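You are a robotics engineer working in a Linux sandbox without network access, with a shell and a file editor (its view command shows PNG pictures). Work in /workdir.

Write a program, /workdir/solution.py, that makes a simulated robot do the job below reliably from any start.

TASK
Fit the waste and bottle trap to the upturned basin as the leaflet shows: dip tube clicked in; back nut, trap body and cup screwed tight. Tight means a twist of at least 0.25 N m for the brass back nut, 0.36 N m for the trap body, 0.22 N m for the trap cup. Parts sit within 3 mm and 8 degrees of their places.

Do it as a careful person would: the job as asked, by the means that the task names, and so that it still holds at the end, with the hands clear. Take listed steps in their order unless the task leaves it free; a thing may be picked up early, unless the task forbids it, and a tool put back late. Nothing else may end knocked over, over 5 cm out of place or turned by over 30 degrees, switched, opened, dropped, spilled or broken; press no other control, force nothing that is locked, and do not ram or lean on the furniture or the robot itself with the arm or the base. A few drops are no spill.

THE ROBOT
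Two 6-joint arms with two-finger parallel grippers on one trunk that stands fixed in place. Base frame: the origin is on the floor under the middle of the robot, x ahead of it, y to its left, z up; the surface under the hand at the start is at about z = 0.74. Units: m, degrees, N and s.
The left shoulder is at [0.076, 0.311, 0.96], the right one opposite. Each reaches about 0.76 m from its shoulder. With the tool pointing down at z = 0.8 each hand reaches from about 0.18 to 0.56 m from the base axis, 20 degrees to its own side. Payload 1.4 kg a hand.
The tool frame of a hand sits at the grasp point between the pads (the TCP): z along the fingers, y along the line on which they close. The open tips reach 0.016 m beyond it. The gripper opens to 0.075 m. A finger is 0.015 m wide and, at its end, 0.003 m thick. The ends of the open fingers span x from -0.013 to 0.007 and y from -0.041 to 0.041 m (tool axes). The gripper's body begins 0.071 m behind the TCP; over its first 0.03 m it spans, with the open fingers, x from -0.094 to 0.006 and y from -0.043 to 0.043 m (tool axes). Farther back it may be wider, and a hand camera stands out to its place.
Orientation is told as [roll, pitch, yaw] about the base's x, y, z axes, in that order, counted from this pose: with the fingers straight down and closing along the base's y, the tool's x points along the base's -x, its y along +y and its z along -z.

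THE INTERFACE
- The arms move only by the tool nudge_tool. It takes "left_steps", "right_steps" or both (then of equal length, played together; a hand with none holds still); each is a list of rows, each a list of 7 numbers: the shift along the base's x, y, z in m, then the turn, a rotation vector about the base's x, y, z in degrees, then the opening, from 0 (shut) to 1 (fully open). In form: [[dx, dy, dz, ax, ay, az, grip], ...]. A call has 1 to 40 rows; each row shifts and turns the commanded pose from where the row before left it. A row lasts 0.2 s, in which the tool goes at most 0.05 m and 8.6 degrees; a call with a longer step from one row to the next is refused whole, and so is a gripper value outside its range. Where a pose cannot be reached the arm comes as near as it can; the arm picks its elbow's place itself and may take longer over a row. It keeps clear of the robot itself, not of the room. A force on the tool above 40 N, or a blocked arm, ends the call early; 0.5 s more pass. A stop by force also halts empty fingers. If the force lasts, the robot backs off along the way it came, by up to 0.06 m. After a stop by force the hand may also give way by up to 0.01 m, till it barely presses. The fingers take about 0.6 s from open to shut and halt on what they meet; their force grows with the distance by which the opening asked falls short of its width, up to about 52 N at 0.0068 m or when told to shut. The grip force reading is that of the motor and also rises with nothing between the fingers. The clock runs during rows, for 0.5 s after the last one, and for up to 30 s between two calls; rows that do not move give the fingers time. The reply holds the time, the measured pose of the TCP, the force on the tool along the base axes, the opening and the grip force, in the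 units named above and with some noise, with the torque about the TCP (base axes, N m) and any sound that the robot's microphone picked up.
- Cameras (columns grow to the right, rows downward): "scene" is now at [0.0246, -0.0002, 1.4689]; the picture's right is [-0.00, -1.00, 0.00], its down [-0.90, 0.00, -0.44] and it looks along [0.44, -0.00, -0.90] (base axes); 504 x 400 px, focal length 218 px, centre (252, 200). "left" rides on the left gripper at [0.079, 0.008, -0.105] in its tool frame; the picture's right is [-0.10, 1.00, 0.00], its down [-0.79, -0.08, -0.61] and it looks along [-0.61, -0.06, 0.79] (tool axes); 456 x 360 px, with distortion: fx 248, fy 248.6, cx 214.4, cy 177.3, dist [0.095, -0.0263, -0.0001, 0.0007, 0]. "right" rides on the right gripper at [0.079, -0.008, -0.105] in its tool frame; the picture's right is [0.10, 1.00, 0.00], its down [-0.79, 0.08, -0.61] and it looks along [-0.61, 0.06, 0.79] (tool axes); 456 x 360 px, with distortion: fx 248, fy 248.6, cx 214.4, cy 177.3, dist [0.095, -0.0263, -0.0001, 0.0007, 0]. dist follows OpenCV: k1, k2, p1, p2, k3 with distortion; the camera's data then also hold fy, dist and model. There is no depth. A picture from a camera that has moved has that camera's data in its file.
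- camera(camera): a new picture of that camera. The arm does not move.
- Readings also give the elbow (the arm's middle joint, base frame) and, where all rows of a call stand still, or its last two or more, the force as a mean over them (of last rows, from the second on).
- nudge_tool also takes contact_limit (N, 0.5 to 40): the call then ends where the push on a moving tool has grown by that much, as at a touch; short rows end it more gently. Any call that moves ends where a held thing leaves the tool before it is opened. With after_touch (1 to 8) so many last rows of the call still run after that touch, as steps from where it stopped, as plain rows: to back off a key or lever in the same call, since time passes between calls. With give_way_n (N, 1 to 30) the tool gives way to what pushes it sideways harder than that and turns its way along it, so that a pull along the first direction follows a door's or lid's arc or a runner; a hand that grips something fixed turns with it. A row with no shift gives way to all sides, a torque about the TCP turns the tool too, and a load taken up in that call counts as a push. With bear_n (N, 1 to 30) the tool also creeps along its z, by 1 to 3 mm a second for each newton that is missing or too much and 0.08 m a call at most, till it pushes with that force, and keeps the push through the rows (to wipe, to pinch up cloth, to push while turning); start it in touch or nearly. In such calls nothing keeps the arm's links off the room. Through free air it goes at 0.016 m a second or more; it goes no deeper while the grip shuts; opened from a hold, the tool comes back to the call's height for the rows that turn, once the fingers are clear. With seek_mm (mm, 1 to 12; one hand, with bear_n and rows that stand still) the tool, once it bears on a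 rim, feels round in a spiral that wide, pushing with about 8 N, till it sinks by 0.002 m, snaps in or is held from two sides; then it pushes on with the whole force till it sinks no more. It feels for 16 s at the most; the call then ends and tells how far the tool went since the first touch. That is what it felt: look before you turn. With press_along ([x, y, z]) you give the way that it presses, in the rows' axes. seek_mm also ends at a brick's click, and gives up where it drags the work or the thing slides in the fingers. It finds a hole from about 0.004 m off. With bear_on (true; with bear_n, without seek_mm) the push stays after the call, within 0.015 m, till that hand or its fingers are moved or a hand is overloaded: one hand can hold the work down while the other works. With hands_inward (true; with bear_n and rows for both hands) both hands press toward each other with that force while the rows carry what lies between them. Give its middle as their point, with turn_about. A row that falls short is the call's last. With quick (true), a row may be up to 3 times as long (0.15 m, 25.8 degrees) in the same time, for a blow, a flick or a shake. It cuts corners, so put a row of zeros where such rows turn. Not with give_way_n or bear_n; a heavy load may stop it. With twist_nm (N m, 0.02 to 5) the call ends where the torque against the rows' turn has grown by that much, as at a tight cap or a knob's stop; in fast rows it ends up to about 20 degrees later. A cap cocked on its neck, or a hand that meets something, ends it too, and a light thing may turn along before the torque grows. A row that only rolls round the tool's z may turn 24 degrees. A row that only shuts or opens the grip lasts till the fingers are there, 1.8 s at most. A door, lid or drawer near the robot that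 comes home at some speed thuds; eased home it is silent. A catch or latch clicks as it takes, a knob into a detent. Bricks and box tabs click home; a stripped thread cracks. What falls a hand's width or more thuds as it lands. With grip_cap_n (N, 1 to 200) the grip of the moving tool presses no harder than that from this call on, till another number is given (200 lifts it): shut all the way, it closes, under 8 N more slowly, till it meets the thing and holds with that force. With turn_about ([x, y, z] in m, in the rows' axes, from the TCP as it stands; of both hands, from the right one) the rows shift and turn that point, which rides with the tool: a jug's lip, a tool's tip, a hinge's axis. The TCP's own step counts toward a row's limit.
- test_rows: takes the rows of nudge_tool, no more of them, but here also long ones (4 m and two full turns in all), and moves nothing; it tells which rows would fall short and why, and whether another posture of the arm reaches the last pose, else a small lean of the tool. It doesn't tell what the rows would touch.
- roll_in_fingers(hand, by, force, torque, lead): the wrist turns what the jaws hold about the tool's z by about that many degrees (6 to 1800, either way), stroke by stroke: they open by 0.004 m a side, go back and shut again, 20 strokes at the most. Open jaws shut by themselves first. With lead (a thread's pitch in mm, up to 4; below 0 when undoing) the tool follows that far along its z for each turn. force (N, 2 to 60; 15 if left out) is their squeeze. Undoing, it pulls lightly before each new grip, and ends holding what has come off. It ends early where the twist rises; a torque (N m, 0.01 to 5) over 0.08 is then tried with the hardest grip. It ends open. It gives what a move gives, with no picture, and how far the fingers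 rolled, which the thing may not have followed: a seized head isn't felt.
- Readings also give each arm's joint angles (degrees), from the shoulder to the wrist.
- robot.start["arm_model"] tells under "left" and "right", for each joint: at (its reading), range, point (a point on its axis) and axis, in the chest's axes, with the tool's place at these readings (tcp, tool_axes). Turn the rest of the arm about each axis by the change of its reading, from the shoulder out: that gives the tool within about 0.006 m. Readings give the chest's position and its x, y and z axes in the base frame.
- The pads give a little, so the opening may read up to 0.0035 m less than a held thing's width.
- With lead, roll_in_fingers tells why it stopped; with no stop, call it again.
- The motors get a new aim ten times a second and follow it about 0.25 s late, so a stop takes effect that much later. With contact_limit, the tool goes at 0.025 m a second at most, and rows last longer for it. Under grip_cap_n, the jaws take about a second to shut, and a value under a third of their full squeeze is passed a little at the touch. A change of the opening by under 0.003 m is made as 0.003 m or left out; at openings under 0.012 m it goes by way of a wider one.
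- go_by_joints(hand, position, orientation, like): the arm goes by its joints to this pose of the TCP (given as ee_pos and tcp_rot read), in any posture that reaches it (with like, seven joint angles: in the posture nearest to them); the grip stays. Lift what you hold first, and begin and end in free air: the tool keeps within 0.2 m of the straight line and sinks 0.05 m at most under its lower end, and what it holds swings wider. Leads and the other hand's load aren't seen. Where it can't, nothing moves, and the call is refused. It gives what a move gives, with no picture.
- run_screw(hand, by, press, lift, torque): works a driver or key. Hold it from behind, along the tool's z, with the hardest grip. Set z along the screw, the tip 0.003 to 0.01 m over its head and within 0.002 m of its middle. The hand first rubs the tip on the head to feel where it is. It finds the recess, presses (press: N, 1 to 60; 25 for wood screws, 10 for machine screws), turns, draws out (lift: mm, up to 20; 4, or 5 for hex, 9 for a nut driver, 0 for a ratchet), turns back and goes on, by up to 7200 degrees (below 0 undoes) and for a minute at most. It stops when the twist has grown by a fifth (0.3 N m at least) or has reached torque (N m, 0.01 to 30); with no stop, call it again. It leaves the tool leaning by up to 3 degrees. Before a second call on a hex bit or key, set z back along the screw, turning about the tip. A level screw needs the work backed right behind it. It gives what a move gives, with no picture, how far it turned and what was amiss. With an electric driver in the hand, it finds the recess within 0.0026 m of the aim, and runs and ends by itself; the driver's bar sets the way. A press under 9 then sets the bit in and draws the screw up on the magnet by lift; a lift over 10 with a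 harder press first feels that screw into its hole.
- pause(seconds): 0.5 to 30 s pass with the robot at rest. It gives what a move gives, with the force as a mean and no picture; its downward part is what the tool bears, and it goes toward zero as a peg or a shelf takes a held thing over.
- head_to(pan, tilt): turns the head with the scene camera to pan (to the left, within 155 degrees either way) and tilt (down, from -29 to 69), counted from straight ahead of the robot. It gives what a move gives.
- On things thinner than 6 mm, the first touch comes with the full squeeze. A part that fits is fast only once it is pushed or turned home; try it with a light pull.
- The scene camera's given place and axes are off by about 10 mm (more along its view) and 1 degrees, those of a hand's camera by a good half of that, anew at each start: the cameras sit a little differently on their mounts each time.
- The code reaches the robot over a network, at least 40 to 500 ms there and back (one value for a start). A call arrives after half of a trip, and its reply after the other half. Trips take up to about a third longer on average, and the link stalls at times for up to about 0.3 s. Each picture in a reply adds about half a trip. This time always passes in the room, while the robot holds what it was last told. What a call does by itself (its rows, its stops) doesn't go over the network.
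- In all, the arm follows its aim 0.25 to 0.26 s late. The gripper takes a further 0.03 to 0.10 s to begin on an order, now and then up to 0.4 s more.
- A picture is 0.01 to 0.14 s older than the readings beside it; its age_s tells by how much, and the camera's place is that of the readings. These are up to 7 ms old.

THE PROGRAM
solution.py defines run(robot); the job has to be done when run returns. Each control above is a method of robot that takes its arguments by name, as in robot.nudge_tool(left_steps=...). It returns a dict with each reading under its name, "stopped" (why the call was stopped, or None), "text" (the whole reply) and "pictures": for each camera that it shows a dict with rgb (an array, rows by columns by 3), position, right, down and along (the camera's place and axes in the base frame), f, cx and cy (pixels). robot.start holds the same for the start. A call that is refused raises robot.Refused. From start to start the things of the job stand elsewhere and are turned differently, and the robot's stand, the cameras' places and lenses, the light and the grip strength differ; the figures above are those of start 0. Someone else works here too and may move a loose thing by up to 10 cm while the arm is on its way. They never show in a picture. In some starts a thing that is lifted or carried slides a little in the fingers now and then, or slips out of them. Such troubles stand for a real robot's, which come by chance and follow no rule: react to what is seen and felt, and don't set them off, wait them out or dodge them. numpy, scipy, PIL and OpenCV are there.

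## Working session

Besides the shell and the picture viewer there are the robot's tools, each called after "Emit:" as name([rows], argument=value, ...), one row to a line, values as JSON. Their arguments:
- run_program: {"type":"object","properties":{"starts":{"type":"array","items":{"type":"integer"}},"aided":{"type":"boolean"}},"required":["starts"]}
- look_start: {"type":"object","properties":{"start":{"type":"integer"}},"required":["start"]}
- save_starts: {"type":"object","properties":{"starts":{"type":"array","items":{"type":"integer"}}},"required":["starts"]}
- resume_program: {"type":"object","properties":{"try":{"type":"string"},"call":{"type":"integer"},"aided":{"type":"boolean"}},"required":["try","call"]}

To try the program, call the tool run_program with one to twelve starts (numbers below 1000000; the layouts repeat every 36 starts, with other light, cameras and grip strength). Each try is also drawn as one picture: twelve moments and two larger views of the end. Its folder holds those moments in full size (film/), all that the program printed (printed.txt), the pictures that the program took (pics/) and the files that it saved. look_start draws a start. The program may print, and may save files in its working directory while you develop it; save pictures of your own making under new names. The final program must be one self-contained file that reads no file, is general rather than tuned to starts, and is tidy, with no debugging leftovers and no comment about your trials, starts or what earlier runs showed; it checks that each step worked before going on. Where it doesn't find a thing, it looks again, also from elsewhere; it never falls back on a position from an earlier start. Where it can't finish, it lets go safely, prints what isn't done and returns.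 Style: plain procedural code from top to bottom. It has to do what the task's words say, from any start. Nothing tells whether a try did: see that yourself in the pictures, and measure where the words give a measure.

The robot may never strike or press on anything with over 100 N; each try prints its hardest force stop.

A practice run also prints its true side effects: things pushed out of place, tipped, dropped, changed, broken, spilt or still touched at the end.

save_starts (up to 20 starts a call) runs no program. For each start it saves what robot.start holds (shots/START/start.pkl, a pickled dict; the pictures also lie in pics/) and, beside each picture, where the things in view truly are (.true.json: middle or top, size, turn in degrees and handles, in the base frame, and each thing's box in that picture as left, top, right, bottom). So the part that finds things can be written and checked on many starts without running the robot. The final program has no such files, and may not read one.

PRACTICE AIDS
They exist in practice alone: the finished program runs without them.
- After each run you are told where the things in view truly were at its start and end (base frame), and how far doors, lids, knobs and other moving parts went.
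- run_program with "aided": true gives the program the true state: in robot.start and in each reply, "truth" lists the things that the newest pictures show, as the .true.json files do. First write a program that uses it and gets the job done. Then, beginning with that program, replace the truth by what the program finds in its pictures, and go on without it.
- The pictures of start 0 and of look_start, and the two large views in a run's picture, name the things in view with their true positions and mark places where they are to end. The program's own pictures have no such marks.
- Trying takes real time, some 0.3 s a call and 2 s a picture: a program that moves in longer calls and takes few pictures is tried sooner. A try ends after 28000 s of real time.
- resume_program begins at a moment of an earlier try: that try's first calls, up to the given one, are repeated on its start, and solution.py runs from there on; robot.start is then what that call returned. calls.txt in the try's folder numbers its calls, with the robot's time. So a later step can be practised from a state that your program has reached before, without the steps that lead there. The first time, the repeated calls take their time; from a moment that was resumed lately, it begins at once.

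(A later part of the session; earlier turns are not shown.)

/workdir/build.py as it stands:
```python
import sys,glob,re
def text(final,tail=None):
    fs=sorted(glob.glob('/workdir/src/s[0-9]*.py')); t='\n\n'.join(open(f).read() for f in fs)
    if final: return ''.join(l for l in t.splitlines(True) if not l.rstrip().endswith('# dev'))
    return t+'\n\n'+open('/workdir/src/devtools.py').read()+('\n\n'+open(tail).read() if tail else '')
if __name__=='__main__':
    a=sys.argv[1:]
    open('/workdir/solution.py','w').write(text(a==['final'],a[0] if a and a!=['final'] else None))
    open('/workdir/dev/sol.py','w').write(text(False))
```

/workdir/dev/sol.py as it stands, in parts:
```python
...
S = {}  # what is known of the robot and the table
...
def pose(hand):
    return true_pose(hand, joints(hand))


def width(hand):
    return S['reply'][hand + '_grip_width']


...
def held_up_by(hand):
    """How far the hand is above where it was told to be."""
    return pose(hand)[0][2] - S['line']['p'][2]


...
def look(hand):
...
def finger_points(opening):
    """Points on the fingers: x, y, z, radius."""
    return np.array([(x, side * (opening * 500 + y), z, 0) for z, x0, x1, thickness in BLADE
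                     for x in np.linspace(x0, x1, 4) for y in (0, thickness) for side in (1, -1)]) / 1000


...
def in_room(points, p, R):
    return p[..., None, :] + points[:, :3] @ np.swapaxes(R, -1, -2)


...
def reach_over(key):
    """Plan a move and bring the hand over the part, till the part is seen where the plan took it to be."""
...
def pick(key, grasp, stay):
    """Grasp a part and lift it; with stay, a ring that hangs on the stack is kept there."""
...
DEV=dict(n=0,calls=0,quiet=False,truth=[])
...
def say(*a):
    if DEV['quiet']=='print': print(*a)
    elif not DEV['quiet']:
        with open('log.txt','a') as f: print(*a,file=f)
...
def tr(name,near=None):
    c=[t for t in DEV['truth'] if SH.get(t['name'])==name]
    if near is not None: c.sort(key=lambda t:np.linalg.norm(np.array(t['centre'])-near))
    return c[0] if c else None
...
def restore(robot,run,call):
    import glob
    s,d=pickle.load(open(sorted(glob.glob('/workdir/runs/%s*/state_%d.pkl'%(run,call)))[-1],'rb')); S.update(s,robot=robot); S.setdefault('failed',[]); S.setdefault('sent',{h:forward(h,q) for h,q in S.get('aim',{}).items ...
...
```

```bash
cd /workdir; cat src/s5_grasp.py; cat mk.sh sm.sh ex.sh
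```

```text
# ---------------------------------------------------------------- choosing a grasp

ACROSS = dict(rubber=0.059, white=0.059, red=0.04, blue=0.06, collar=0.058, nut=0.053, body=0.052, tube=0.032, cup=0.06)
SQUEEZED = dict(rubber=0.046, red=0.024, blue=0.0348)  # soft rings are held by pressing them oval
PAST_RAILS = 0.029  # fingers that reach down beside the rails shut no farther
FORCE = dict.fromkeys(ACROSS, 15) | dict(nut=20, body=30, tube=20)
# heights over a part's foot: of the pinch, and of the fingertips with the best choice first
PINCH = dict(rubber=0.003, white=0.0015, red=0.0015, blue=0.002, collar=0.012, nut=0.0075, body=0.066, tube=0.066, cup=0.028)
TIPS = dict(rubber=(-0.005, -0.002, 0.001), white=(-0.005, -0.002, 0.0005), red=(-0.005, -0.002, 0.0005), blue=(-0.005, -0.0025),
            collar=(0.005,), nut=(0.003,), body=(0.0607,), tube=(0.058,), cup=(0.018,))
# heights of a part's foot: on its seat, and level with the top of what is fitted before it
SEAT = {'first rubber': 0.81, 'collar': 0.816, 'second rubber': 0.836, 'white': 0.8418, 'nut': 0.8445, 'red': 0.8693,
        'body': 0.8595, 'tube': 0.876, 'blue': 0.9178, 'cup': 0.921}
TOP = dict.fromkeys(SEAT, WASTE_TOP) | dict(tube=0.93, blue=0.956, cup=0.956)
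STEP = dict.fromkeys(list(SEAT)[:4], 0.856) | dict(blue=0.93)  # where the stack widens to a ring's own size
HEADING = 20  # degrees from the arm's bearing at which parts are set on the waste
BLADE_EDGE = np.array([(x, 0, z) for z in np.arange(16, -17, -2)
                       for x in (7, np.interp(z, [-16, -8, 0, 8, 16], [-29, -24, -19, -12, -6]))]) / 1000


def pinch_pose(name, foot, heading, tilt, tips):
    """Tool poses round an upright part, with the fingertips that far above its foot."""
    R, t = tilted(heading, tilt), np.radians(tilt) + 0 * np.asarray(heading)
    x = 0.0055 * np.sin(t)
    z = (0.0165 * np.cos(t) + 0.0068 * abs(np.sin(t)) - PINCH[name] + tips - x * np.sin(t)) / np.cos(t)
    return foot + UP * PINCH[name] - apply(R, np.stack([x, 0 * x, z], -1)), R


def upright_grasps(name, c, A):
    """Tool poses, the width they close on, their style, their cost, and the part's pose as it goes with them."""
    headings = np.arange(30, 360, 60) if name == 'nut' else np.arange(0, 360, 10)
    heading, tilt, choice, short = combine(headings, [*range(-40, 51, 5), 53, 56], range(len(TIPS[name])), (0, 0.006))
    p, R = pinch_pose(name, -short[:, None] * yawed(heading)[..., 0], heading, tilt, np.take(TIPS[name], choice.astype(int)))
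    turned = A @ yawed(heading * (not SYMMETRY[name]))
    return (c + p @ A.T, A @ R, np.full(len(p), ACROSS[name]), tilt + 1000 * choice, 4 * choice + 1500 * short,
            np.tile(c, (len(p), 1)), turned)


def end_grasps(c, A, end, inward, across, length):
    """Like upright_grasps, for one end of a part on its side: the fingers lean toward the part and roll round it."""
    lean, roll, flip = combine([0, 15, 30, 40, 50, 58], range(-48, 49, 12), (0, 1))
    inward = unit(at_height(inward, 0))
    R = tilted(yaw_of(inward) + 180 * flip, lean * (1 - 2 * flip))
    edge = BLADE_EDGE @ np.swapaxes(R, 1, 2)
    rise = -0.008 - edge[..., 2].min(1)
    reach = np.where(edge[..., 2] + rise[:, None] < 0.014, edge @ inward, -1).max(1)
    rolled = turn(np.radians(roll)[:, None] * inward)
    p = end + apply(rolled, rise[:, None] * UP + (length - reach)[:, None] * inward)
    return (p, rolled @ R, np.full(len(p), across), lean + 100 * flip + 1e6 * (end @ [1, 2, 0]), (roll / 15) ** 2 + abs(lean - 40) / 20 + flip / 10,
            np.tile(c, (len(p), 1)), np.tile(A, (len(p), 1, 1)))


def part_ends(name, c, A):
    """The ends by which a part on its side can be taken; the first one lets it be stood up."""
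    axis, top = A[:, 2], c + A[:, 2] * HEIGHT[name]
    if name == 'body':
        return [(c, A, top, -axis, 0.052, 0.0105), (c, A, c, axis, 0.054, 0.017),
                (c, A, c + A @ [0.058, 0, 0.039] + UP * 0.002, -A[:, 0], 0.035, 0.02)]
    other_way = [(top, A * [-1, 1, -1], c, axis, ACROSS[name], 0.028)] if name == 'tube' else []
    return [(c, A, top, -axis, ACROSS[name], 0.028), *other_way]


def lying_grasps(name, c, A):
    return [np.concatenate(v) for v in zip(*[end_grasps(*end) for end in part_ends(name, c, A)])]


def opening_for(across):
    return min(OPEN, across + 0.017)


def posture_cost(hand, p, R, rises=(0, 0.045)):
    """Grows near the joints' limits, and as the arm is stretched: it then has little reach left, and feels forces badly."""
    free = np.min([ease(hand, p + UP * rise, R) for rise in rises], 0)
    elbow = np.degrees(np.min([solve(hand, p + UP * rise, R)[..., 2] for rise in rises], 0))
    return np.where(free > 1, 0.5 * (10 - free).clip(0) + ((55 - elbow).clip(0) / 6) ** 2, np.inf)


def room_cost(hand, key, p, R, across):
    """What it costs in lack of room to have the open and the shut fingers at these poses."""
    qs, cost = solve(hand, p, R), np.zeros(len(p))
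    for size in np.unique(across):
        these = across == size
        near, ground = room(hand, qs[these], hand_points(opening_for(size)))
        shut = hand_points(max(SQUEEZED.get(kind(key), size - 0.002), PAST_RAILS + 0.002))
        ground = np.minimum(ground, gap_to_ground(in_room(shut[shut[:, 3] == 0], p[these], R[these])).min(1))
        arm = np.min(np.add(room(hand, qs[these], shut[shut[:, 3] > 0], [key]), [[0], [0.012]]), 0)
        cost[these] = 2000 * (0.005 - near).clip(0) + 3000 * (0.002 - ground).clip(0) + 500 * (0.024 - arm).clip(0)
    return cost


def grasps(hand, key):
    """The best grasp of each style by which a hand can take a part where it is."""
    name, (c, A) = kind(key), S['things'][key]
    options = (lying_grasps if is_lying(A) else upright_grasps)(name, c, A)
    cost = options[4] + posture_cost(hand, *options[:2])
    p, R, across, style, _, c, A, cost = [v[np.isfinite(cost)] for v in (*options, cost)]
    if not len(p):
        return []
    cost += room_cost(hand, key, p, R, across) + 0.01 * abs(wrap(heading_of(R) - bearing(hand, p)))
    eye = p + R @ S['mount'][hand][0] + UP * 0.045
    cost += 8 * (gap_to_plate(eye[:, None] + (c - eye)[:, None] * np.linspace(0, 0.6, 13)[:, None]).min(1) < 0.008)
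    for failed in S['failed']:
        cost += 6 * (np.einsum('nij,ij->n', R, failed) > 2.9)
    best = [np.flatnonzero(style == s)[cost[style == s].argmin()] for s in np.unique(style)]
    return [dict(hand=hand, cost=cost[i], across=across[i], part=(c[i], A[i]), hold=((c[i] - p[i]) @ R[i], R[i].T @ A[i]))
            for i in best]


def tool_at(hold, c, A):
    """The tool pose at which a part that is held like this has the pose (c, A)."""
    R = A @ hold[1].T
    return c - R @ hold[0], R


def tool_over(hold, foot, heading):
    """The tool pose with this heading at which the held part stands upright at foot."""
    up = hold[1][:, 2]
    R = tilted(heading, np.degrees(np.arctan2(-up[0], -up[2])))
    R = turn(np.cross(R @ up, UP)) @ R
    return foot - R @ hold[0], R


def fitting_cost(hand, key, hold):
    """How awkward it is to set a part on the waste when it is held like this."""
    axis = S['things']['waste'][0]
    p, R = tool_over(hold, at_height(axis, SEAT[key]), bearing(hand, axis) + HEADING + np.array([10, 0, -20]))
    tilt = np.degrees(np.arctan2(-hold[1][0, 2], -hold[1][2, 2]))
    return 2 * posture_cost(hand, p, R, (0, TOP[key] + 0.04 - SEAT[key])).max() + ((tilt - 15) / 10) ** 2


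def best_tilts(key):
    """For each hand, the cost and the tilt of the grasp that would suit the waste best."""
    name, best = kind(key), {}
    for hand in SIDE:
        holds = [(tilt, *pinch_pose(name, np.zeros(3), 0, tilt, TIPS[name][0])) for tilt in range(0, 56, 5)]
        best[hand] = min((fitting_cost(hand, key, (-p @ R, R.T)), tilt) for tilt, p, R in holds)
    return best


def free_spots(key):
    """Places where a part can be put down, and how much each lacks in room."""
    X = GRID[::5, ::5].reshape(-1, 3)
    c, A = S['board']
    gap = np.min([gap_to_things(X + UP * 0.005, [key]), on_grid(S['edge'], X) + 0.015,
                  np.linalg.norm((abs((X - c) @ A)[:, :2] - BOARD).clip(0), axis=1)], 0)
    wanted = 0.095 if kind(key) in ('body', 'collar', 'tube') else 0.075
    return X[gap > wanted - 0.035], 250 * (wanted - gap[gap > wanted - 0.035]).clip(0)


def spread(spots, cost, count):
    """The cheapest spots that are not too near each other, with their costs."""
    cost, chosen = cost.copy(), []
    while np.isfinite(cost).any() and len(chosen) < count:
        chosen.append((spots[cost.argmin()], cost.min()))
        cost[apart(spots, chosen[-1][0]) < 0.05] = np.inf
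    return chosen


def destinations(key):
    """Poses on the table from which a part would be easy to go on with, and their costs."""
    name, (c, A), (spots, cost) = kind(key), S['things'][key], free_spots(key)
    cost, Y = cost + 4 * apart(spots, c), yawed(np.arange(0, 360, 15))
    onward = np.min([awkward + posture_cost(hand, *pinch_pose(name, spots, bearing(hand, spots), tilt, TIPS[name][-1]))
                     + 20 * abs(apart(spots, SHOULDER[hand]) - 0.33 - 0.003 * tilt)
                     for hand, (awkward, tilt) in best_tilts(key).items()], 0)
    drop = UP * max(0, 0.001 - TIPS[name][0])
    poses = [(spot + drop, A1, total) for spot, total in spread(spots, cost + onward.clip(0, 60), 40) for A1 in Y]
    if is_lying(A):
        c0, A0 = lying_at(name, np.zeros(3), 0)
        p0, R0, _, _, usual, _, _ = end_grasps(*part_ends(name, c0, A0)[0])
        p0, R0 = p0[usual.argmin()], R0[usual.argmin()]
        reach = np.min([abs(apart(spots, shoulder) - 0.45) for shoulder in SHOULDER.values()], 0)
        for spot, total in spread(spots, cost + 40 * reach, 20):
            spot = at_height(spot, 0)
            onward = np.min([posture_cost(hand, spot + Y @ p0, Y @ R0) + abs(wrap(heading_of(Y @ R0) - bearing(hand, spot))) / 10
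                             for hand in SIDE], 0)
            poses += zip(spot + Y @ c0, Y @ A0, total + onward + 25)
    return [np.array(v) for v in zip(*poses)]


def plan_shift(key, options):
    """The best of these grasps for moving a part to a better place, with that place: (cost, grasp, c, A)."""
    poses, moves = destinations(key), []
    for grasp in sorted(options, key=lambda g: g['cost'])[:50] if poses else ():
        hand, (c, A, cost) = grasp['hand'], poses
        if moves and grasp['cost'] + cost.min() > min(move[0] for move in moves):
            break
        p, R = tool_at(grasp['hold'], c, A)
        cost = cost + posture_cost(hand, p, R) + 100 * (R[:, 2, 2] + 0.5).clip(0) + 0.01 * abs(wrap(heading_of(R) - bearing(hand, p)))
        best = np.argsort(cost)[:40]
        best = best[np.isfinite(cost[best])]
        if len(best):
            parked = S['things'].pop(key)
            total = grasp['cost'] + cost[best] + room_cost(hand, key, p[best], R[best], np.full(len(best), grasp['across']))
            S['things'][key] = parked
            moves.append((total.min(), grasp, c[best[total.argmin()]], A[best[total.argmin()]]))
    return min(moves, key=lambda move: move[0], default=(np.inf, None, None, None))


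def plan_move(key):
    """How to take a part, and where to put it down first if it can't go straight to the waste."""
    options = [grasp for hand in SIDE for grasp in grasps(hand, key)]
    lying = is_lying(S['things'][key][1])
    direct = [(g['cost'] + fitting_cost(g['hand'], key, g['hold']), g) for g in options if not lying]
    cost, grasp = min(direct, key=lambda d: d[0], default=(np.inf, None))
    place = None
    if cost > 15 and not (kind(key) in ('rubber', 'blue') and apart(S['things'][key][0], on_axis(0)) < 0.02):
        shifted = plan_shift(key, options)
        if shifted[0] + 15 < cost:
            cost, grasp, *place = shifted
    if cost > 250:
        raise RuntimeError(f'the {key} is out of reach')
    R = tool_at(grasp['hold'], *grasp['part'])[1]  # dev
    say(' plan', key, grasp['hand'], 'cost %.0f/%.0f tilt %.0f hd %.0f' % (cost, grasp['cost'], lean_of(R[:, 2]) * np.sign(-R[2, 0]), wrap(heading_of(R) - bearing(grasp['hand'], grasp['part'][0]))), *(['->', mm(place[0][:2]), 'lying' if is_lying(place[1]) else 'up'] if place else []))  # dev
    return grasp, place
#!/bin/bash
# mk.sh RUN CALL  -> dev build resuming from that checkpoint ; mk.sh -> from the start
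cd /workdir
cat > dev/t4.py <<EOT
def run(robot):
    import traceback
    try:
        if '$1': restore(robot,'$1',${2:-0})
        else: begin(robot); survey()
        DEV.update(spy=${SPY:-True},offs=${OFFS:-False},attempt=${3:-0})
        for key in SEAT:
            if key not in S['fitted']: checkpoint(key); fit_part(key)
        checkpoint('end')
        for hand in sorted(S['out']): park(hand)
    except Exception as e:
        say('EXC',repr(e),*[f'{f.name}:{f.lineno}' for f in traceback.extract_tb(e.__traceback__)[1:]])
EOT
python3 build.py dev/t4.py
#!/bin/bash
# sm.sh N : one summary per last N runs
for R in $(ls -d /workdir/runs/* | tail -${1:-1}); do echo "$(basename $R): $(grep -E '^==|TROUBLE|^EXC|seated.*False' $R/log.txt | grep -v '== retry' | sed -E 's/== (first |second )?([a-z]+) call ([0-9]+) t.*/\2@\3/; s/ TROUBLE (the )?(.*)/<\2>/; s/ seated.*False.*/<unseated>/' | uniq -c | sed -E 's/^ +1 //; s/^ +([0-9]+) /\1x/' | tr '\n' ' ' | cut -c1-${2:-520})"; done
#!/bin/bash
# ex.sh RUN from-regex lines [exclude] [width] [skip]
R=$(ls -d /workdir/runs/$1* | tail -1); awk "/$2/{f=1} f" $R/log.txt | grep -vE "^== retry|way score|${4:-^zzz}" | sed -E 's/ +/ /g; s/approached as far as the arm can//; s/np.float32//g; s/the fingers//' | cut -c1-${5:-100} | tail -n +${6:-1} | head -${3:-30}
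```

```bash
cd /workdir; ./ex.sh 073_start2 '^== red' 42 'zzz' 130; echo; ./ex.sh 073_start0 '^== blue' 30 'zzz' 130; grep -n "def lying_at" -A14 src/*.py | cut -c1-170
```

```text
== red call 349 t901
 plan red left cost 7/5 tilt 30 hd 19
 seen 90 red 0.59 1.00 raw z 755.1 lean 0.7 [604.8 304.6 754.3] {off -2 -1 1 y-65/19}
 seen 91 red 0.51 1.00 raw z 754.7 lean 0.5 [603.4 306.0 754.2] {off -4 0 1 y-65/19}
 held 92 0.09 [-3.9 1.1 -4.3] tip 15.5 w 22.3 unseen
 TROUBLE the red slipped out of 
 find again red
board [534.3 329.5 740.0] 115 0.07
 seen 94 red 0.68 1.00 raw z 752.2 lean 1.2 [606.4 310.6 753.7] {off -2 2 0 y-66/0}
 plan red left cost 13/11 tilt 30 hd -21
 seen 95 red 0.61 1.00 raw z 754.5 lean 1.7 [608.1 309.1 754.2] {off 0 0 1 y-66/-20}
 seen 96 red 0.63 1.00 raw z 752.7 lean 1.1 [606.3 308.6 753.2] {off -2 -0 -0 y-66/-20}
 held 97 0.08 [-3.0 1.3 -1.8] tip 0.9 w 22.0 unseen
 TROUBLE the red slipped out of 
 find again red
board [535.2 331.6 740.0] 117 0.06
 seen 99 red 0.66 1.00 raw z 756.6 lean 0.9 [593.0 316.8 754.4] {off -3 1 1 y-38/0}
 plan red left cost 12/10 tilt 30 hd -2
 seen 100 red 0.60 1.00 raw z 754.6 lean 1.7 [593.8 316.3 754.2] {off -2 0 1 y-38/0}
 seen 101 red 0.43 1.00 raw z 751.8 lean 2.7 [591.6 316.2 752.9] {off -4 0 -1 y-38/0}
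 held 102 0.00 [0.0 0.0 0.0] tip 0.0 w 21.5 unseen
 TROUBLE the red slipped out of 
 find again red
board [535.2 331.6 740.0] 117 0.06
 seen 104 red 0.64 1.00 raw z 752.5 lean 1.6 [597.0 320.1 753.8] {off -2 1 0 y-40/0}
 plan red left cost 12/10 tilt 30 hd 18
 seen 105 red 0.55 1.00 raw z 755.4 lean 2.0 [597.6 317.5 754.4] {off -1 -1 1 y-40/19}
 seen 106 red 0.58 1.00 raw z 753.9 lean 2.1 [598.2 319.7 754.0] {off -1 1 1 y-40/19}
 held 107 0.53 [5.9 0.1 -1.6] tip 1.5 w 20.9 
 held 108 0.41 [0.6 0.8 -0.4] tip 0.2 w 20.9 
 stack 108 0.57 93 [-0.9 2.7 -0.6] raw [-1.6 3.3 -0.1] lean 1.0
 truly {-3 2 874 t1 y-86}
 held 109 0.41 [0.5 0.4 1.0] tip 1.7 w 20.6 
 stack 109 0.64 112 [0.5 -0.8 1.6] raw [0.6 -0.9 1.6] lean 1.0
 truly {-2 -1 879 t1 y-86}
 held 110 0.37 [-0.8 -1.0 -2.4] tip 6.7 w 20.6 
 stack 110 0.71 111 [-0.2 0.3 0.1] raw [-0.1 0.2 0.1] lean 0.8
 spy 111 lined {-2 0 876 t6 y-86} foot 878.0
 spy 112 red {-2 0 872 t4 y-86} foot 870.0
 pinched 40.3
 pinched 40.3
 stack 113 0.66 112 [-0.0 -0.7 -1.6] raw [-0.6 -0.7 -0.9] lean 0.5

== blue call 967 t2708
 plan blue left cost 1/1 tilt 20 hd 73
 seen 251 blue 0.87 1.00 raw z 752.6 lean 0.3 [429.1 420.4 753.3] {off -15 7 -1 y-88/89}
 seen 252 blue 0.92 1.00 raw z 752.5 lean 0.3 [429.6 418.8 752.8] {off -14 6 -1 y-88/89}
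 held 253 0.00 [0.0 0.0 0.0] tip 0.0 w 33.2 unseen
 TROUBLE the blue slipped out of 
 find again blue
board [388.4 339.7 740.0] 92 0.16
 seen 255 blue 0.95 1.00 raw z 752.6 lean 0.9 [426.9 418.8 753.8] {off -13 6 -0 y-85/0}
 plan blue left cost 9/8 tilt 20 hd 23
 seen 256 blue 0.87 1.00 raw z 755.0 lean 0.6 [425.8 421.1 754.5] {off -14 8 1 y-85/41}
 seen 257 blue 0.86 1.00 raw z 753.0 lean 0.7 [424.9 420.0 753.2] {off -15 7 -1 y-85/41}
 !! c994 stopped in row 6 (left hand): the held thing left the tool
 held 258 0.82 [4.0 -0.2 2.3] tip 1.1 w 32.6 
 viewpoint [0.0 0.0 34.0] hidden 0.00 slant 36
 held 259 0.93 [-0.3 -0.0 0.4] tip 0.3 w 32.6 
 stack 259 0.75 271 [-1.0 -0.1 -0.7] raw [-0.4 -0.4 -1.3] lean 0.2
 truly {-3 -1 960 t1 y-147}
 held 260 0.92 [0.4 -0.0 -0.6] tip 0.4 w 32.6 
 stack 260 0.78 252 [1.3 1.5 0.8] raw [1.3 1.3 0.8] lean 0.2
 spy 261 lined {-1 1 962 t1 y-147} foot 960.6
 lowered, held up 4.3 w 33.0
 TROUBLE the blue does not go down
 held 262 0.92 [0.1 0.0 -0.1] tip 1.4 w 32.6 
 viewpoint [0.0 15.0 34.0] hidden 0.00 slant 38
 held 263 0.89 [0.2 0.0 -0.5] tip 0.3 w 32.6 
 stack 263 0.73 273 [0.9 0.3 -0.4] raw [1.1 0.2 -0.4] lean 0.2
 truly {1 0 960 t0 y-148}
 held 264 0.94 [0.2 -0.0 -0.1] tip 0.2 w 32.6 
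 stack 264 0.75 248 [-0.9 -0.1 -0.1] raw [-1.0 -0.2 -0.1] lean 0.2
src/s4_find.py:153:def lying_at(name, middle, yaw, side=1):
src/s4_find.py-154-    """The pose of a long part on its side. side: 1 with the trap body's outlet to the left of its axis, else -1."""
src/s4_find.py-155-    z = yawed(yaw)[:, 0]
src/s4_find.py-156-    x = np.cross(UP, z) * side
src/s4_find.py-157-    A = turn(z * side * np.radians(DROOP[name])) @ np.c_[x, np.cross(z, x), z]
src/s4_find.py-158-    return at_height(middle, TABLE + AXIS_HEIGHT[name]) - z * HEIGHT[name] / 2, A
src/s4_find.py-159-
src/s4_find.py-160-
src/s4_find.py-161-def laid_flat(name, c, A):
src/s4_find.py-162-    """The resting pose on the table that is nearest to this one."""
src/s4_find.py-163-    if is_lying(A):
src/s4_find.py-164-        return lying_at(name, middle_of(name, c, A), yaw_of(A[:, 2]), -1 if A[2, 1] < 0 else 1)
src/s4_find.py-165-    return at_height(c, TABLE), yawed(yaw_of(A[:, 0]))
src/s4_find.py-166-
src/s4_find.py-167-
```

```bash
cd /workdir; grep -n "RAIL" src/*.py | cut -c1-190; grep -n "def gap_to_ground" -A12 src/s3_room.py | cut -c1-190; grep -n "def finger_points" -A10 src/*.py | cut -d- -f3- | cut -c1-190; cat src/devtools.py | cut -c1-220 | head -64; sed -n 349,372p runs/073_start2/calls.txt | cut -c1-150
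```

```text
src/s3_room.py:13:ROW, RAIL = 0.046, 0.011  # a row of washers from the board's middle, a rail from its row's middle
src/s3_room.py:59:    rails = np.maximum(np.maximum(along - BOARD[0], abs(abs(across - ROW) - RAIL) - 0.0028), height - 0.014)
src/s4_find.py:4:RAIL_TOP = 0.754
src/s4_find.py:98:        S['things'][key] = at_height(middle + A[:, :2] @ place, RAIL_TOP), np.eye(3)
src/s4_find.py:217:    return RAIL_TOP if (abs((place - c) @ A)[:2] < BOARD).all() else TABLE
src/s4_find.py:239:        if key in ON_BOARD and key != but and level_at(c) == RAIL_TOP:
src/s4_find.py:259:    if key in ON_BOARD and level_at(c) == RAIL_TOP and np.linalg.norm(shift) < 0.03:
src/s5_grasp.py:5:PAST_RAILS = 0.029  # fingers that reach down beside the rails shut no farther
src/s5_grasp.py:84:        shut = hand_points(max(SQUEEZED.get(kind(key), size - 0.002), PAST_RAILS + 0.002))
src/s6_handle.py:129:        if close_on(hand, key, grasp['across'], 0 if touch else PAST_RAILS):
src/s6_handle.py:203:        last, on_board = at_height(last, TABLE), level_at(last) == RAIL_TOP
src/s6_handle.py:212:        S['things'][key] = at_height(last, RAIL_TOP), np.eye(3)
54:def gap_to_ground(X):
55-    """Distance from the table, the washer board and its rails."""
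56-    c, A = S['board']
57-    along, across, height = np.moveaxis(abs((X - c) @ A), -1, 0)
58-    board = np.maximum(np.maximum(along - BOARD[0], across - BOARD[1]), height - 0.006)
59-    rails = np.maximum(np.maximum(along - BOARD[0], abs(abs(across - ROW) - RAIL) - 0.0028), height - 0.014)
60-    return np.minimum(X[..., 2] - TABLE, np.minimum(board, rails))
61-
62-
63-def gap_to_plate(X):
64-    """Distance from the plate that carries the arms."""
65-    return np.linalg.norm(np.stack([X[..., 0] - 0.166, abs(X[..., 1]) - 0.432, abs(X[..., 2] - 0.84) - 0.0185], -1).clip(0), axis=-1)
66-
src/s3_room.py:16:def finger_points(opening):
    """Points on the fingers: x, y, z, radius."""
    return np.array([(x, side * (opening * 500 + y), z, 0) for z, x0, x1, thickness in BLADE
                     for x in np.linspace(x0, x1, 4) for y in (0, thickness) for side in (1, -1)]) / 1000


def hand_points(opening):
    """The fingers' points, and balls that fill the gripper and its camera."""
    return np.vstack([finger_points(opening), np.array(BALLS) / 1000])


import pickle,os,time
np.set_printoptions(precision=4,suppress=True,linewidth=170)
DEV=dict(n=0,calls=0,quiet=False,truth=[])
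SH={'upturned steel basin':'basin','brass back nut':'nut','grey overflow collar':'collar','trap body':'body','grey dip tube':'tube','trap cup':'cup','white plastic washer':'white','small red washer':'red','blue sealing r
def say(*a):
    if DEV['quiet']=='print': print(*a)
    elif not DEV['quiet']:
        with open('log.txt','a') as f: print(*a,file=f)
def mm(v): return '['+' '.join('%.1f'%x for x in np.ravel(v)*1e3)+']'
STD=('stops so far','t:','left_','right_','chest','head pan','left joints','right joints')
def note(r):
    if DEV.get('dump'):
        with open('replies.pkl','ab') as f: pickle.dump(({h:(S['sent'][h],joints(h),r[h+'_contact_force'],r[h+'_wrist_torque']) for h in SIDE},r['stopped']),f)
    DEV['calls']+=1; x=' | '.join(l for l in r['text'].split('\n') if l and not l.startswith(STD))
    if x not in('','done','ok'): say('   !! c%d'%DEV['calls'],x.replace('; the commanded pose is now the measured one','').replace('the torque grew by the amount asked','twist')[:200])
def keep_picture(view,reply):
    DEV['n']+=1; DEV['calls']+=1; view['n']=DEV['n']; h=view.get('hand','scene')
    if 'truth' in reply: DEV['truth']=reply['truth']
    pickle.dump(dict(pic=reply['pictures'][h],truth=reply.get('truth'),tag='',hand=h,q=view.get('q'),width=width(h) if h in SIDE else 0,state={k:S.get(k) for k in('mount','errors','things','held','board','axis','fitted')
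def show_fit(view,name,fit):
    if DEV['quiet']: return
    with open('fits.pkl','ab') as f: pickle.dump((view['n'],name,fit['c'],fit['A'],fit['match'],*fit['dbg']),f)
def tr(name,near=None):
    c=[t for t in DEV['truth'] if SH.get(t['name'])==name]
    if near is not None: c.sort(key=lambda t:np.linalg.norm(np.array(t['centre'])-near))
    return c[0] if c else None
def true_rel(name,z):
    b=tr('basin')
    if b is None: return ''
    t=tr(name,np.r_[b['centre'][:2],z])
    return '' if t is None else '{%s t%d y%d}'%(' '.join('%.0f'%x for x in (np.array(t['centre'])-np.array(b['centre'])*[1,1,0])*1e3),t['tilt'],t['yaw'])
def checkpoint(tag):
    say('== %s call %d t%.0f'%(tag,DEV['calls'],S['reply']['t'])); pickle.dump(({k:v for k,v in S.items() if k!='robot'},dict(DEV)),open('state_%d.pkl'%DEV['calls'],'wb'))
def restore(robot,run,call):
    import glob
    s,d=pickle.load(open(sorted(glob.glob('/workdir/runs/%s*/state_%d.pkl'%(run,call)))[-1],'rb')); S.update(s,robot=robot); S.setdefault('failed',[]); S.setdefault('sent',{h:forward(h,q) for h,q in S.get('aim',{}).items
def load_view(run,n):
    import glob
    d=pickle.load(open(sorted(glob.glob('/workdir/runs/%s*/v%03d.pkl'%(run,n)))[-1],'rb')); S.update({k:v for k,v in d['state'].items() if v is not None}); DEV['truth']=d['truth'] or []
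    v=dict(make_view(d['pic']),n=n,rgb=d['pic']['rgb'])
    return v if d['hand']=='scene' else mask_hand(placed(dict(v,hand=d['hand'],q=d['q'])),d['width'])
def true_off(key):
    name=kind(key)
    if key not in S['things']: return ''
    c,A=S['things'][key]; m=middle_of(name,c,A)+A[:,0]*dict(collar=0.0115,body=0.0145).get(name,0); t=tr(name,m)
    return '' if t is None else '{off %s y%d/%d}'%(' '.join('%.0f'%x for x in (m-t['centre'])*1e3),t['yaw'],yaw_of(A[:,2 if is_lying(A) else 0]))
def spy(hand,tag,name=None):
    if not DEV['truth'] or not DEV.get('spy'): return
    look(hand); name=name or kind(S['held'][hand][0]); z=held_pose(hand)[0][2] if hand in S['held'] else 0.87
    say('    spy',DEV['n'],tag,true_rel(name,z),'foot %.1f'%(z*1e3))
def dump(name,x):
    if not DEV['quiet']:
        with open(name+'.pkl','ab') as f: pickle.dump(x,f)
def undump(run,name):
    import glob
    out=[]
    for fn in sorted(glob.glob('/workdir/runs/%s*/%s.pkl'%(run,name))):
        with open(fn,'rb') as f:
            while True:
                try: out.append(pickle.load(f))
                except EOFError: break
    return out
349 901.5 s camera
350 910.0 s nudge_tool
351 915.7 s nudge_tool
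352 915.8 s camera
353 920.1 s nudge_tool
354 920.2 s camera
355 924.7 s nudge_tool
356 929.2 s nudge_tool
357 933.0 s nudge_tool
358 934.2 s nudge_tool
359 935.9 s nudge_tool
360 938.5 s nudge_tool
361 938.6 s camera
362 940.6 s nudge_tool
363 942.0 s nudge_tool
364 947.7 s nudge_tool
365 948.8 s head_to
366 949.0 s camera
367 954.6 s nudge_tool
368 954.7 s camera
369 958.8 s nudge_tool
370 959.0 s camera
371 963.2 s nudge_tool
372 963.4 s camera
```

```bash
cd /workdir; cp -r src src_bak12; cat > dev/t5.py <<'EOT'
def run(robot):
    import traceback
    try:
        restore(robot,'073_start2',349)
        DEV.update(spy=True,offs=True)
        S.update(misses=0, failed=[], higher=0.0)
        global close_on
        real=close_on
        def spied(hand,key,across,least=0.0):
            look(hand); say('before',DEV['n'],'held up %.1f'%(held_up_by(hand)*1e3),S['reply'][hand+'_contact_force'],'tips %.1f'%(1e3*in_room(finger_points(width(hand)),*pose(hand))[:,2].min()), tr('red')['centre'])
            r=real(hand,key,across,least)
            look(hand); say('after',DEV['n'],width(hand),S['reply'][hand+'_grip_force'],tr('red')['centre'],tr('red')['tilt'])
            return r
        close_on=spied
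        for i in range(2):
            try:
                grasp,place=reach_over('red'); pick('red',grasp,True); break
            except RuntimeError as e: say('TROUBLE',e)
    except Exception as e:
        say('EXC',repr(e),*[f'{f.name}:{f.lineno}' for f in traceback.extract_tb(e.__traceback__)[1:]])
EOT
python3 build.py dev/t5.py
```

```text
(no output)
```

Emit:
resume_program(try="073_start2", call=349, aided=true)

```text
start 2: the program ran to its end; ended at 939 s after 14 calls; force stops 0; side effects: trap seal is still touched; picture: runs/074_start2/film.png
truly, at the start (base frame, m): upturned steel basin middle [0.48, -0.015, 0.806], turned -5.0 degrees; thick rubber washer middle [0.465, 0.395, 0.757], turned -65.0 degrees; grey overflow collar middle [0.761, -0.215, 0.75], turned 129.0 degrees; thick rubber washer middle [0.54, 0.231, 0.757], turned -65.0 degrees; white plastic washer middle [0.502, 0.313, 0.755], turned -65.0 degrees; blue sealing ring middle [0.565, 0.397, 0.756], turned -65.0 degrees; brass back nut middle [0.443, -0.452, 0.745], turned 179.0 degrees; trap body middle [0.536, -0.242, 0.766], turned 36.0 degrees; grey dip tube middle [0.696, -0.076, 0.756], turned -94.0 degrees; trap cup middle [0.548, -0.47, 0.764], turned -141.0 degrees; blue taped plastic pipe middle [0.518, -0.615, 0.792], turned -90.0 degrees; washer board middle [0.544, 0.332, 0.747], turned -65.0 degrees; long copper pipe middle [0.582, -0.615, 0.804], turned -90.0 degrees; long plastic pipe middle [0.582, -0.665, 0.804], turned -90.0 degrees; pipe stand middle [0.55, -0.69, 0.753], turned -90.0 degrees
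truly, at the end (base frame, m): upturned steel basin middle [0.479, -0.016, 0.806], turned -6.0 degrees; grey overflow collar middle [0.47, -0.011, 0.826], turned 152.0 degrees; small red washer middle [0.608, 0.31, 0.803], turned -65.0 degrees; blue sealing ring middle [0.565, 0.397, 0.756], turned -65.0 degrees; brass back nut middle [0.479, -0.016, 0.85], turned 7.0 degrees; trap body middle [0.536, -0.242, 0.766], turned 36.0 degrees; grey dip tube middle [0.696, -0.076, 0.756], turned -94.0 degrees; trap cup middle [0.548, -0.47, 0.764], turned -141.0 degrees; washer board middle [0.544, 0.332, 0.747], turned -65.0 degrees; trap leaflet middle [0.838, 0.188, 0.873], turned -97.0 degrees
```

```bash
cd /workdir; cut -c1-170 runs/074_start2/log.txt; sed -n 1,30p dev/show.py | cut -c1-200
```

```text
 plan red left cost 7/5 tilt 30 hd 19
  seen 1 red 0.57 1.00 raw z 754.3 lean 1.1 [605.3 304.2 754.1] {off -2 -2 1 y-65/19}
  seen 2 red 0.58 1.00 raw z 754.3 lean 0.8 [603.5 305.8 754.1] {off -4 -0 1 y-65/19}
    off [-0.2 2.5 0.3]
before 3 held up -0.6 [0.4, -0.7, 2.4] tips 751.8 [0.607, 0.306, 0.755]
after 4 0.0278 2.5 [0.607, 0.306, 0.755] 0
  held 5 0.55 [0.3 0.0 -0.2] tip 1.9 w 23.5 
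# show.py run cols scale half n1 n2 ... : pictures with fits (upright); half=0 -> whole picture
import sys,pickle,cv2,numpy as np,os,glob
run=sorted(glob.glob('/workdir/runs/'+sys.argv[1]+'*'))[-1];cols=int(sys.argv[2]);sc=float(sys.argv[3]);hw=int(sys.argv[4]);F=[]
if os.path.exists(run+'/fits.pkl'):
    with open(run+'/fits.pkl','rb') as f:
        while True:
            try:F.append(pickle.load(f))
            except EOFError:break
ims=[]
for a in sys.argv[5:]:
    raw=a.endswith('r');n=int(a.rstrip('r'));d=pickle.load(open(run+'/v%03d.pkl'%n,'rb'))
    im=cv2.resize(d['pic']['rgb'][:,:,::-1],None,fx=sc,fy=sc,interpolation=cv2.INTER_CUBIC);im=(255*(im/255.)**0.8).astype(np.uint8);mid=np.array([214,160.]);txt='%d %s'%(n,d['tag'])
    for k,name,c,A,fit,px,w in F:
        if k==n and len(px):
            mid=px.mean(0);txt+=' %s %.2f'%(name,fit)
            for p,u in zip(px,w):
                if abs(p).max()<2000 and not raw: cv2.circle(im,tuple(np.round(((p+0.5)*sc-0.5)*8).astype(int)),7 if sc>1.6 else 4,(0,255,0) if u>0.25 else (0,0,255),-1,cv2.LINE_AA,3)
    if hw:
        x=int(np.clip(mid[0],0,455)*sc);y=int(np.clip(mid[1],0,359)*sc);h=int(hw*sc);im=cv2.copyMakeBorder(im,h,h,h,h,0)[y:y+2*h,x:x+2*h]
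    if d['hand']!='scene': im=im[::-1,::-1].copy()
    cv2.putText(im,txt,(3,14),0,0.45,(0,255,255),1);ims.append(im)
ims=[cv2.resize(i,ims[0].shape[1::-1]) for i in ims]
while len(ims)%cols: ims.append(ims[0]*0)
cv2.imwrite('/workdir/dev/z.png',np.vstack([np.hstack(ims[i:i+cols]) for i in range(0,len(ims),cols)]))
```

```bash
cd /workdir; for R in runs/06[3-9]* runs/07[0-3]*; do x=$(awk '/^== blue/{f=1} /^== cup/{f=0} f' $R/log.txt 2>/dev/null | grep -E 'held [0-9]|TROUBLE|plan' | sed -E 's/.*plan.*/P/; s/.*TROUBLE.*/T/; s/.* w ([0-9.]+).*/\1/' | uniq | head -14 | tr '\n' ' '); [ -n "$x" ] && echo "$(basename $R) $x"; done; for R in runs/06[3-9]* runs/07[0-3]*; do x=$(awk '/^== red/{f=1} /^== body/{f=0} f' $R/log.txt 2>/dev/null | grep -E 'held [0-9]|TROUBLE|plan' | sed -E 's/.*plan.*tilt (-?[0-9]+).*/P\1/; s/.*TROUBLE.*/T/; s/.* w ([0-9.]+).*/\1/' | uniq | head -12 | tr '\n' ' '); [ -n "$x" ] && echo "red $(basename $R) $x"; done
```

```text
063_start1 P 37.8 T P 36.6 T P 36.6 T P 39.3 T P 36.6 
063_start28 P 36.4 58.2 
063_start7 P 36.4 T P 36.8 T P 37.6 T P 38.0 T P 36.8 
069_start3 P 34.4 58.5 T 34.7 T 
069_start5 P 33.3 58.1 T 36.4 T 
072_start4 P 33.9 P 33.4 T 33.3 T P 36.5 T P 35.0 T P 
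073_start0 P 33.2 T P 32.6 T 32.6 T 33.0 T P 58.5 36.4 T 
red 063_start1 P30 23.4 
red 063_start28 P15 23.1 T 23.1 P15 23.4 
red 063_start3 P15 23.0 P25 T P25 T P25 T P25 T P25 P20 
red 063_start7 P25 24.0 
red 069_start3 P15 23.2 T P30 21.8 
red 069_start5 P30 23.1 
red 072_start2 P25 22.9 
red 072_start4 P45 23.8 
red 073_start0 P15 23.1 T P25 22.8 T P30 23.6 
red 073_start2 P30 22.3 T P30 22.0 T P30 21.5 T P30 20.9 20.6 
red 073_start6 P15 24.4 
```

```bash
cd /workdir; ./ex.sh 073_start0 '^== blue' 44 'stack|viewpoint|truly' 105 24
```

```text
 !! c1017 heard: pop
 lowered, held up 2.5 w 33.0
 TROUBLE the blue did not go over
 held 266 0.08 [-12.2 -2.3 -9.1] tip 22.2 w 33.0 unseen
 TROUBLE the blue slipped out of 
 seated blue 267 False 0.34 [-9.2 6.2 -6.9] lean 2.8 {-11 4 926 t37 y-161} ((-0.16805959), (-0.20416832))
 seated blue 268 False 0.43 [-6.3 1.5 -11.1] lean 1.7 {-11 4 926 t37 y-161} ((0.00019931793), (0.03884983
 seated blue 269 False 0.42 [-8.8 4.8 -5.8] lean 0.8 {-11 4 926 t37 y-161} ((-0.11102319), (-0.14607334))
 find again blue
 seen 270 blue 0.79 1.00 raw z 924.3 lean 34.7 [398.8 42.0 924.3] {off -5 -2 -0 y-161/5}
 plan blue left cost 0/0 tilt 54 hd 2
 seen 271 blue 0.84 1.00 raw z 924.4 lean 36.1 [396.1 42.0 924.4] {off -8 -2 -0 y-161/-42}
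 seen 272 blue 0.86 1.00 raw z 924.3 lean 36.4 [397.4 44.5 924.3] {off -7 1 -0 y-161/-42}
 held 273 0.86 [-2.6 -0.1 -1.6] tip 0.7 w 58.5 
 !! c1041 stopped in row 6 (left hand): the held thing left the tool
 held 274 0.21 [-15.9 -2.8 -8.7] tip 22.7 w 36.4 unseen
 TROUBLE the blue slipped out of 
 seated blue 275 False 0.18 [0.1 0.1 0.5] lean 0.3 {1 -8 941 t47 y-172} None
 seated blue 276 False 0.18 [-3.6 -3.8 -4.5] lean 0.3 {1 -8 941 t47 y-172} None
 seated blue 277 False 0.21 [8.3 -8.0 6.1] lean 4.5 {1 -8 941 t47 y-172} None
 find again blue
 nothing 278 at [408.1 38.2 920.2] 0.52 1.00 False None
 nothing 279 at [408.1 38.2 920.2] 0.13 1.00 False None
 nothing 280 at [408.1 38.2 920.2] 0.15 1.00 False None
 nothing 281 at [401.7 41.6 740.0] 0.39 1.00 False None
 nothing 282 at [408.1 38.2 803.4] 0.24 1.00 False None
 nothing 284 at [360.0 -532.0 740.0] 0.16 1.00 False None
 nothing 285 at [608.0 -400.0 740.0] 0.07 1.00 False None
 nothing 286 at [616.0 44.0 740.0] 0.05 1.00 False None
 nothing 287 at [740.0 -400.0 740.0] 0.10 1.00 False None
 nothing 288 at [424.0 -528.0 740.0] 0.24 1.00 False None
 nothing 289 at [340.0 20.0 740.0] 0.00 1.00 False None
 nothing 290 at [408.1 38.2 803.4] 0.19 1.00 False None
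 nothing 291 at [480.0 20.0 740.0] 0.01 1.00 False None
 nothing 292 at [408.1 38.2 803.4] 0.28 1.00 False None
 nothing 293 at [340.0 180.0 740.0] 0.07 1.00 False None
 nothing 294 at [408.1 38.2 803.4] 0.24 1.00 False None
 nothing 295 at [480.0 180.0 740.0] 0.04 1.00 False None
 nothing 296 at [408.1 38.2 803.4] 0.12 1.00 False None
 nothing 297 at [340.0 -140.0 740.0] 0.04 1.00 False None
 nothing 298 at [408.1 38.2 803.4] 0.17 1.00 False None
 nothing 299 at [480.0 -140.0 740.0] 0.05 1.00 False None
 nothing 300 at [408.1 38.2 803.4] 0.14 1.00 False None
 nothing 301 at [200.0 20.0 740.0] 0.07 1.00 False None
```

```bash
cd /workdir; sed -n '168,300p' src/s4_find.py | cut -c1-200 | grep -v '# dev$'
```

```text
def ways_to_rest(name, place, fallen=False):
    """Poses in which a part may lie on the table or the board: as it is laid out, or also as it may fall."""
    yaws, sides = range(0, SYMMETRY[name] or 1, 20), (1, -1) if fallen and name == 'body' else (1,)
    upright = [(at_height(place, level_at(place)), yawed(yaw)) for yaw in yaws]
    if name not in DROOP or name == 'cup' and not fallen:
        return upright
    lying = [lying_at(name, place, yaw, side) for yaw in range(0, 180 if name == 'tube' else 360, 15) for side in sides]
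    return lying + upright * fallen


def ways_to_hang(key):
    """Poses in which a part may have stuck on the waste."""
    name = kind(key)
    leans = [np.eye(3)] + [turn(np.radians(lean) * v) for lean in (12, 26) for v in yawed(np.arange(0, 360, 60))[..., 0]]
    return [(on_axis(z), B @ yawed(yaw)) for z in (SEAT[key] + 0.003, TOP[key] - 0.008)
            for B in leans[:7 if SYMMETRY[name] else None] for yaw in range(0, SYMMETRY[name] or 1, 30)]


def is_perched(c, A):
    """Whether a part lies otherwise than flat on the table or the board."""
    return 10 < lean_of(A[:, 2]) < 70 or apart(c, S['things']['basin'][0]) < 0.115


def middle_of(name, c, A):
    return c + A[..., 2] * HEIGHT[name] / 2


def is_lying(A):
    return lean_of(A[:, 2]) > 45


def colour_fits(view, name, fit):
    """Whether the pixels that a fit covers have the part's colour."""
    core = (shadow(view, fit['shape'], fit['c'], fit['A']) > 0) & (view['free'] > 0)
    if core.sum() < 30:
        return False
    around = (cv2.dilate(core.astype(np.uint8), np.ones((15, 15))) > core) & (view['free'] > 0)
    tan, light = [np.median(v[core]) - np.median(v[around]) for v in (view['warm'] - view['cool'], view['light'])]
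    return dict(nut=tan > 0.3, rubber=light < -0.1, white=light > -0.05, blue=tan < -0.2, red=True).get(name, tan < 0.3)


def believable(view, name, fit):
    return fit['match'] > 0.3 and fit['agreement'] > 0.55 and fit['seen'] > 25 and colour_fits(view, name, fit)


def level_at(place):
    """The height at which a thing rests there: on the table, or on the rails of the board."""
    c, A = S['board']
    return RAIL_TOP if (abs((place - c) @ A)[:2] < BOARD).all() else TABLE


def note_place(view, key, fit):
    """Take a fit as the place of a resting part, and learn about the arm from it."""
    name, c, A = kind(key), fit['c'], fit['A']
    label, trust = f'{key} {S["visit"]}', fit['match'] + 0.3
    if is_perched(c, A):
        S['things'][key] = c, A
    elif is_lying(A):
        middle = learn(view, label, middle_of(name, c, A), TABLE + AXIS_HEIGHT[name], trust)
        A = placed(view)['R'] @ view['R'].T @ A
        S['things'][key] = laid_flat(name, middle - A[:, 2] * HEIGHT[name] / 2, A)
    else:
        c = learn(view, label, c, level_at(c), trust, A[:, 2])
        S['things'][key] = c, yawed(yaw_of(placed(view)['R'] @ view['R'].T @ A[:, 0]))


def move_board(shift, Y=np.eye(3), but=None):
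    middle, axes = S['board']
    for key, (c, A) in S['things'].items():
        if key in ON_BOARD and key != but and level_at(c) == RAIL_TOP:
            S['things'][key] = middle + shift + Y @ (c - middle), Y @ A
    S['board'] = middle + shift, Y @ axes


def sight(view, key, span):
    """Find a resting part again, near its last place and about as it was turned."""
    name, (c, A) = kind(key), S['things'][key]
    view = read_table(view) if name in LOOSE else view
    middle, turns = middle_of(name, c, A), (0, -15, 15) if SYMMETRY[name] or is_lying(A) else (0,)
    poses = [helix(c, A, middle, degrees, 0) for degrees in turns]
    fit = locate(view, name, poses, span, (0.015, 4, span / 2), stack())
    if fit['match'] < 0.55 and span < 0.03:
        wide = locate(view, name, poses, 0.03, (0.015, 4, 0.015), stack())
        fit = wide if wide['match'] > fit['match'] + 0.08 else fit
    if not believable(view, name, fit):
        return False
    note_place(view, key, fit)
    shift = at_height(S['things'][key][0] - c, 0)
    if key in ON_BOARD and level_at(c) == RAIL_TOP and np.linalg.norm(shift) < 0.03:
        move_board(shift, but=key)
    return True


def recognise(view, choices, span):
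    """Which of these parts, each with its possible poses, is in the picture. Notes where it is."""
    found, table = [], read_table(view)
    for key, poses in choices.items():
        name = kind(key)
        seen = table if name in LOOSE else view
        fit = locate(seen, name, poses, span, (0.02, 6, 0.014), stack())
        middle = middle_of(name, fit['c'], fit['A'])
        known = any(np.linalg.norm((middle - middle_of(kind(k), *S['things'][k])) * [1, 1, 3]) < 0.03
                    for k in S['things'] if kind(k) in HEIGHT and (k not in S['fitted'] or kind(k) == name))
        if believable(seen, name, fit) and not known and fit['match'] > 0.42 * is_perched(fit['c'], fit['A']):
            found.append((fit['match'] + fit['agreement'], key, fit))
    if found:
        note_place(view, *max(found, key=lambda f: f[0])[1:])
    return bool(found)


def view_of(place, reach):
    for hand in nearer_hands(place):
        view = look_at(hand, place, reach)
        if view:
            return view


def on_axis(z):
    """The point of the waste's axis at this height, allowing for how high the waste was last seen to be."""
    return S['things']['waste'][0] + UP * np.asarray(z - WASTE_TOP)[..., None]


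def stack(but=None):
    """The shapes of the waste and of what is fitted on it."""
    return [(SHAPE[kind(key)], *S['things'][key]) for key in ['waste', *S['fitted']] if key != but]


def set_axis(c):
    """The waste is here, and with it the basin and all that is fitted."""
```

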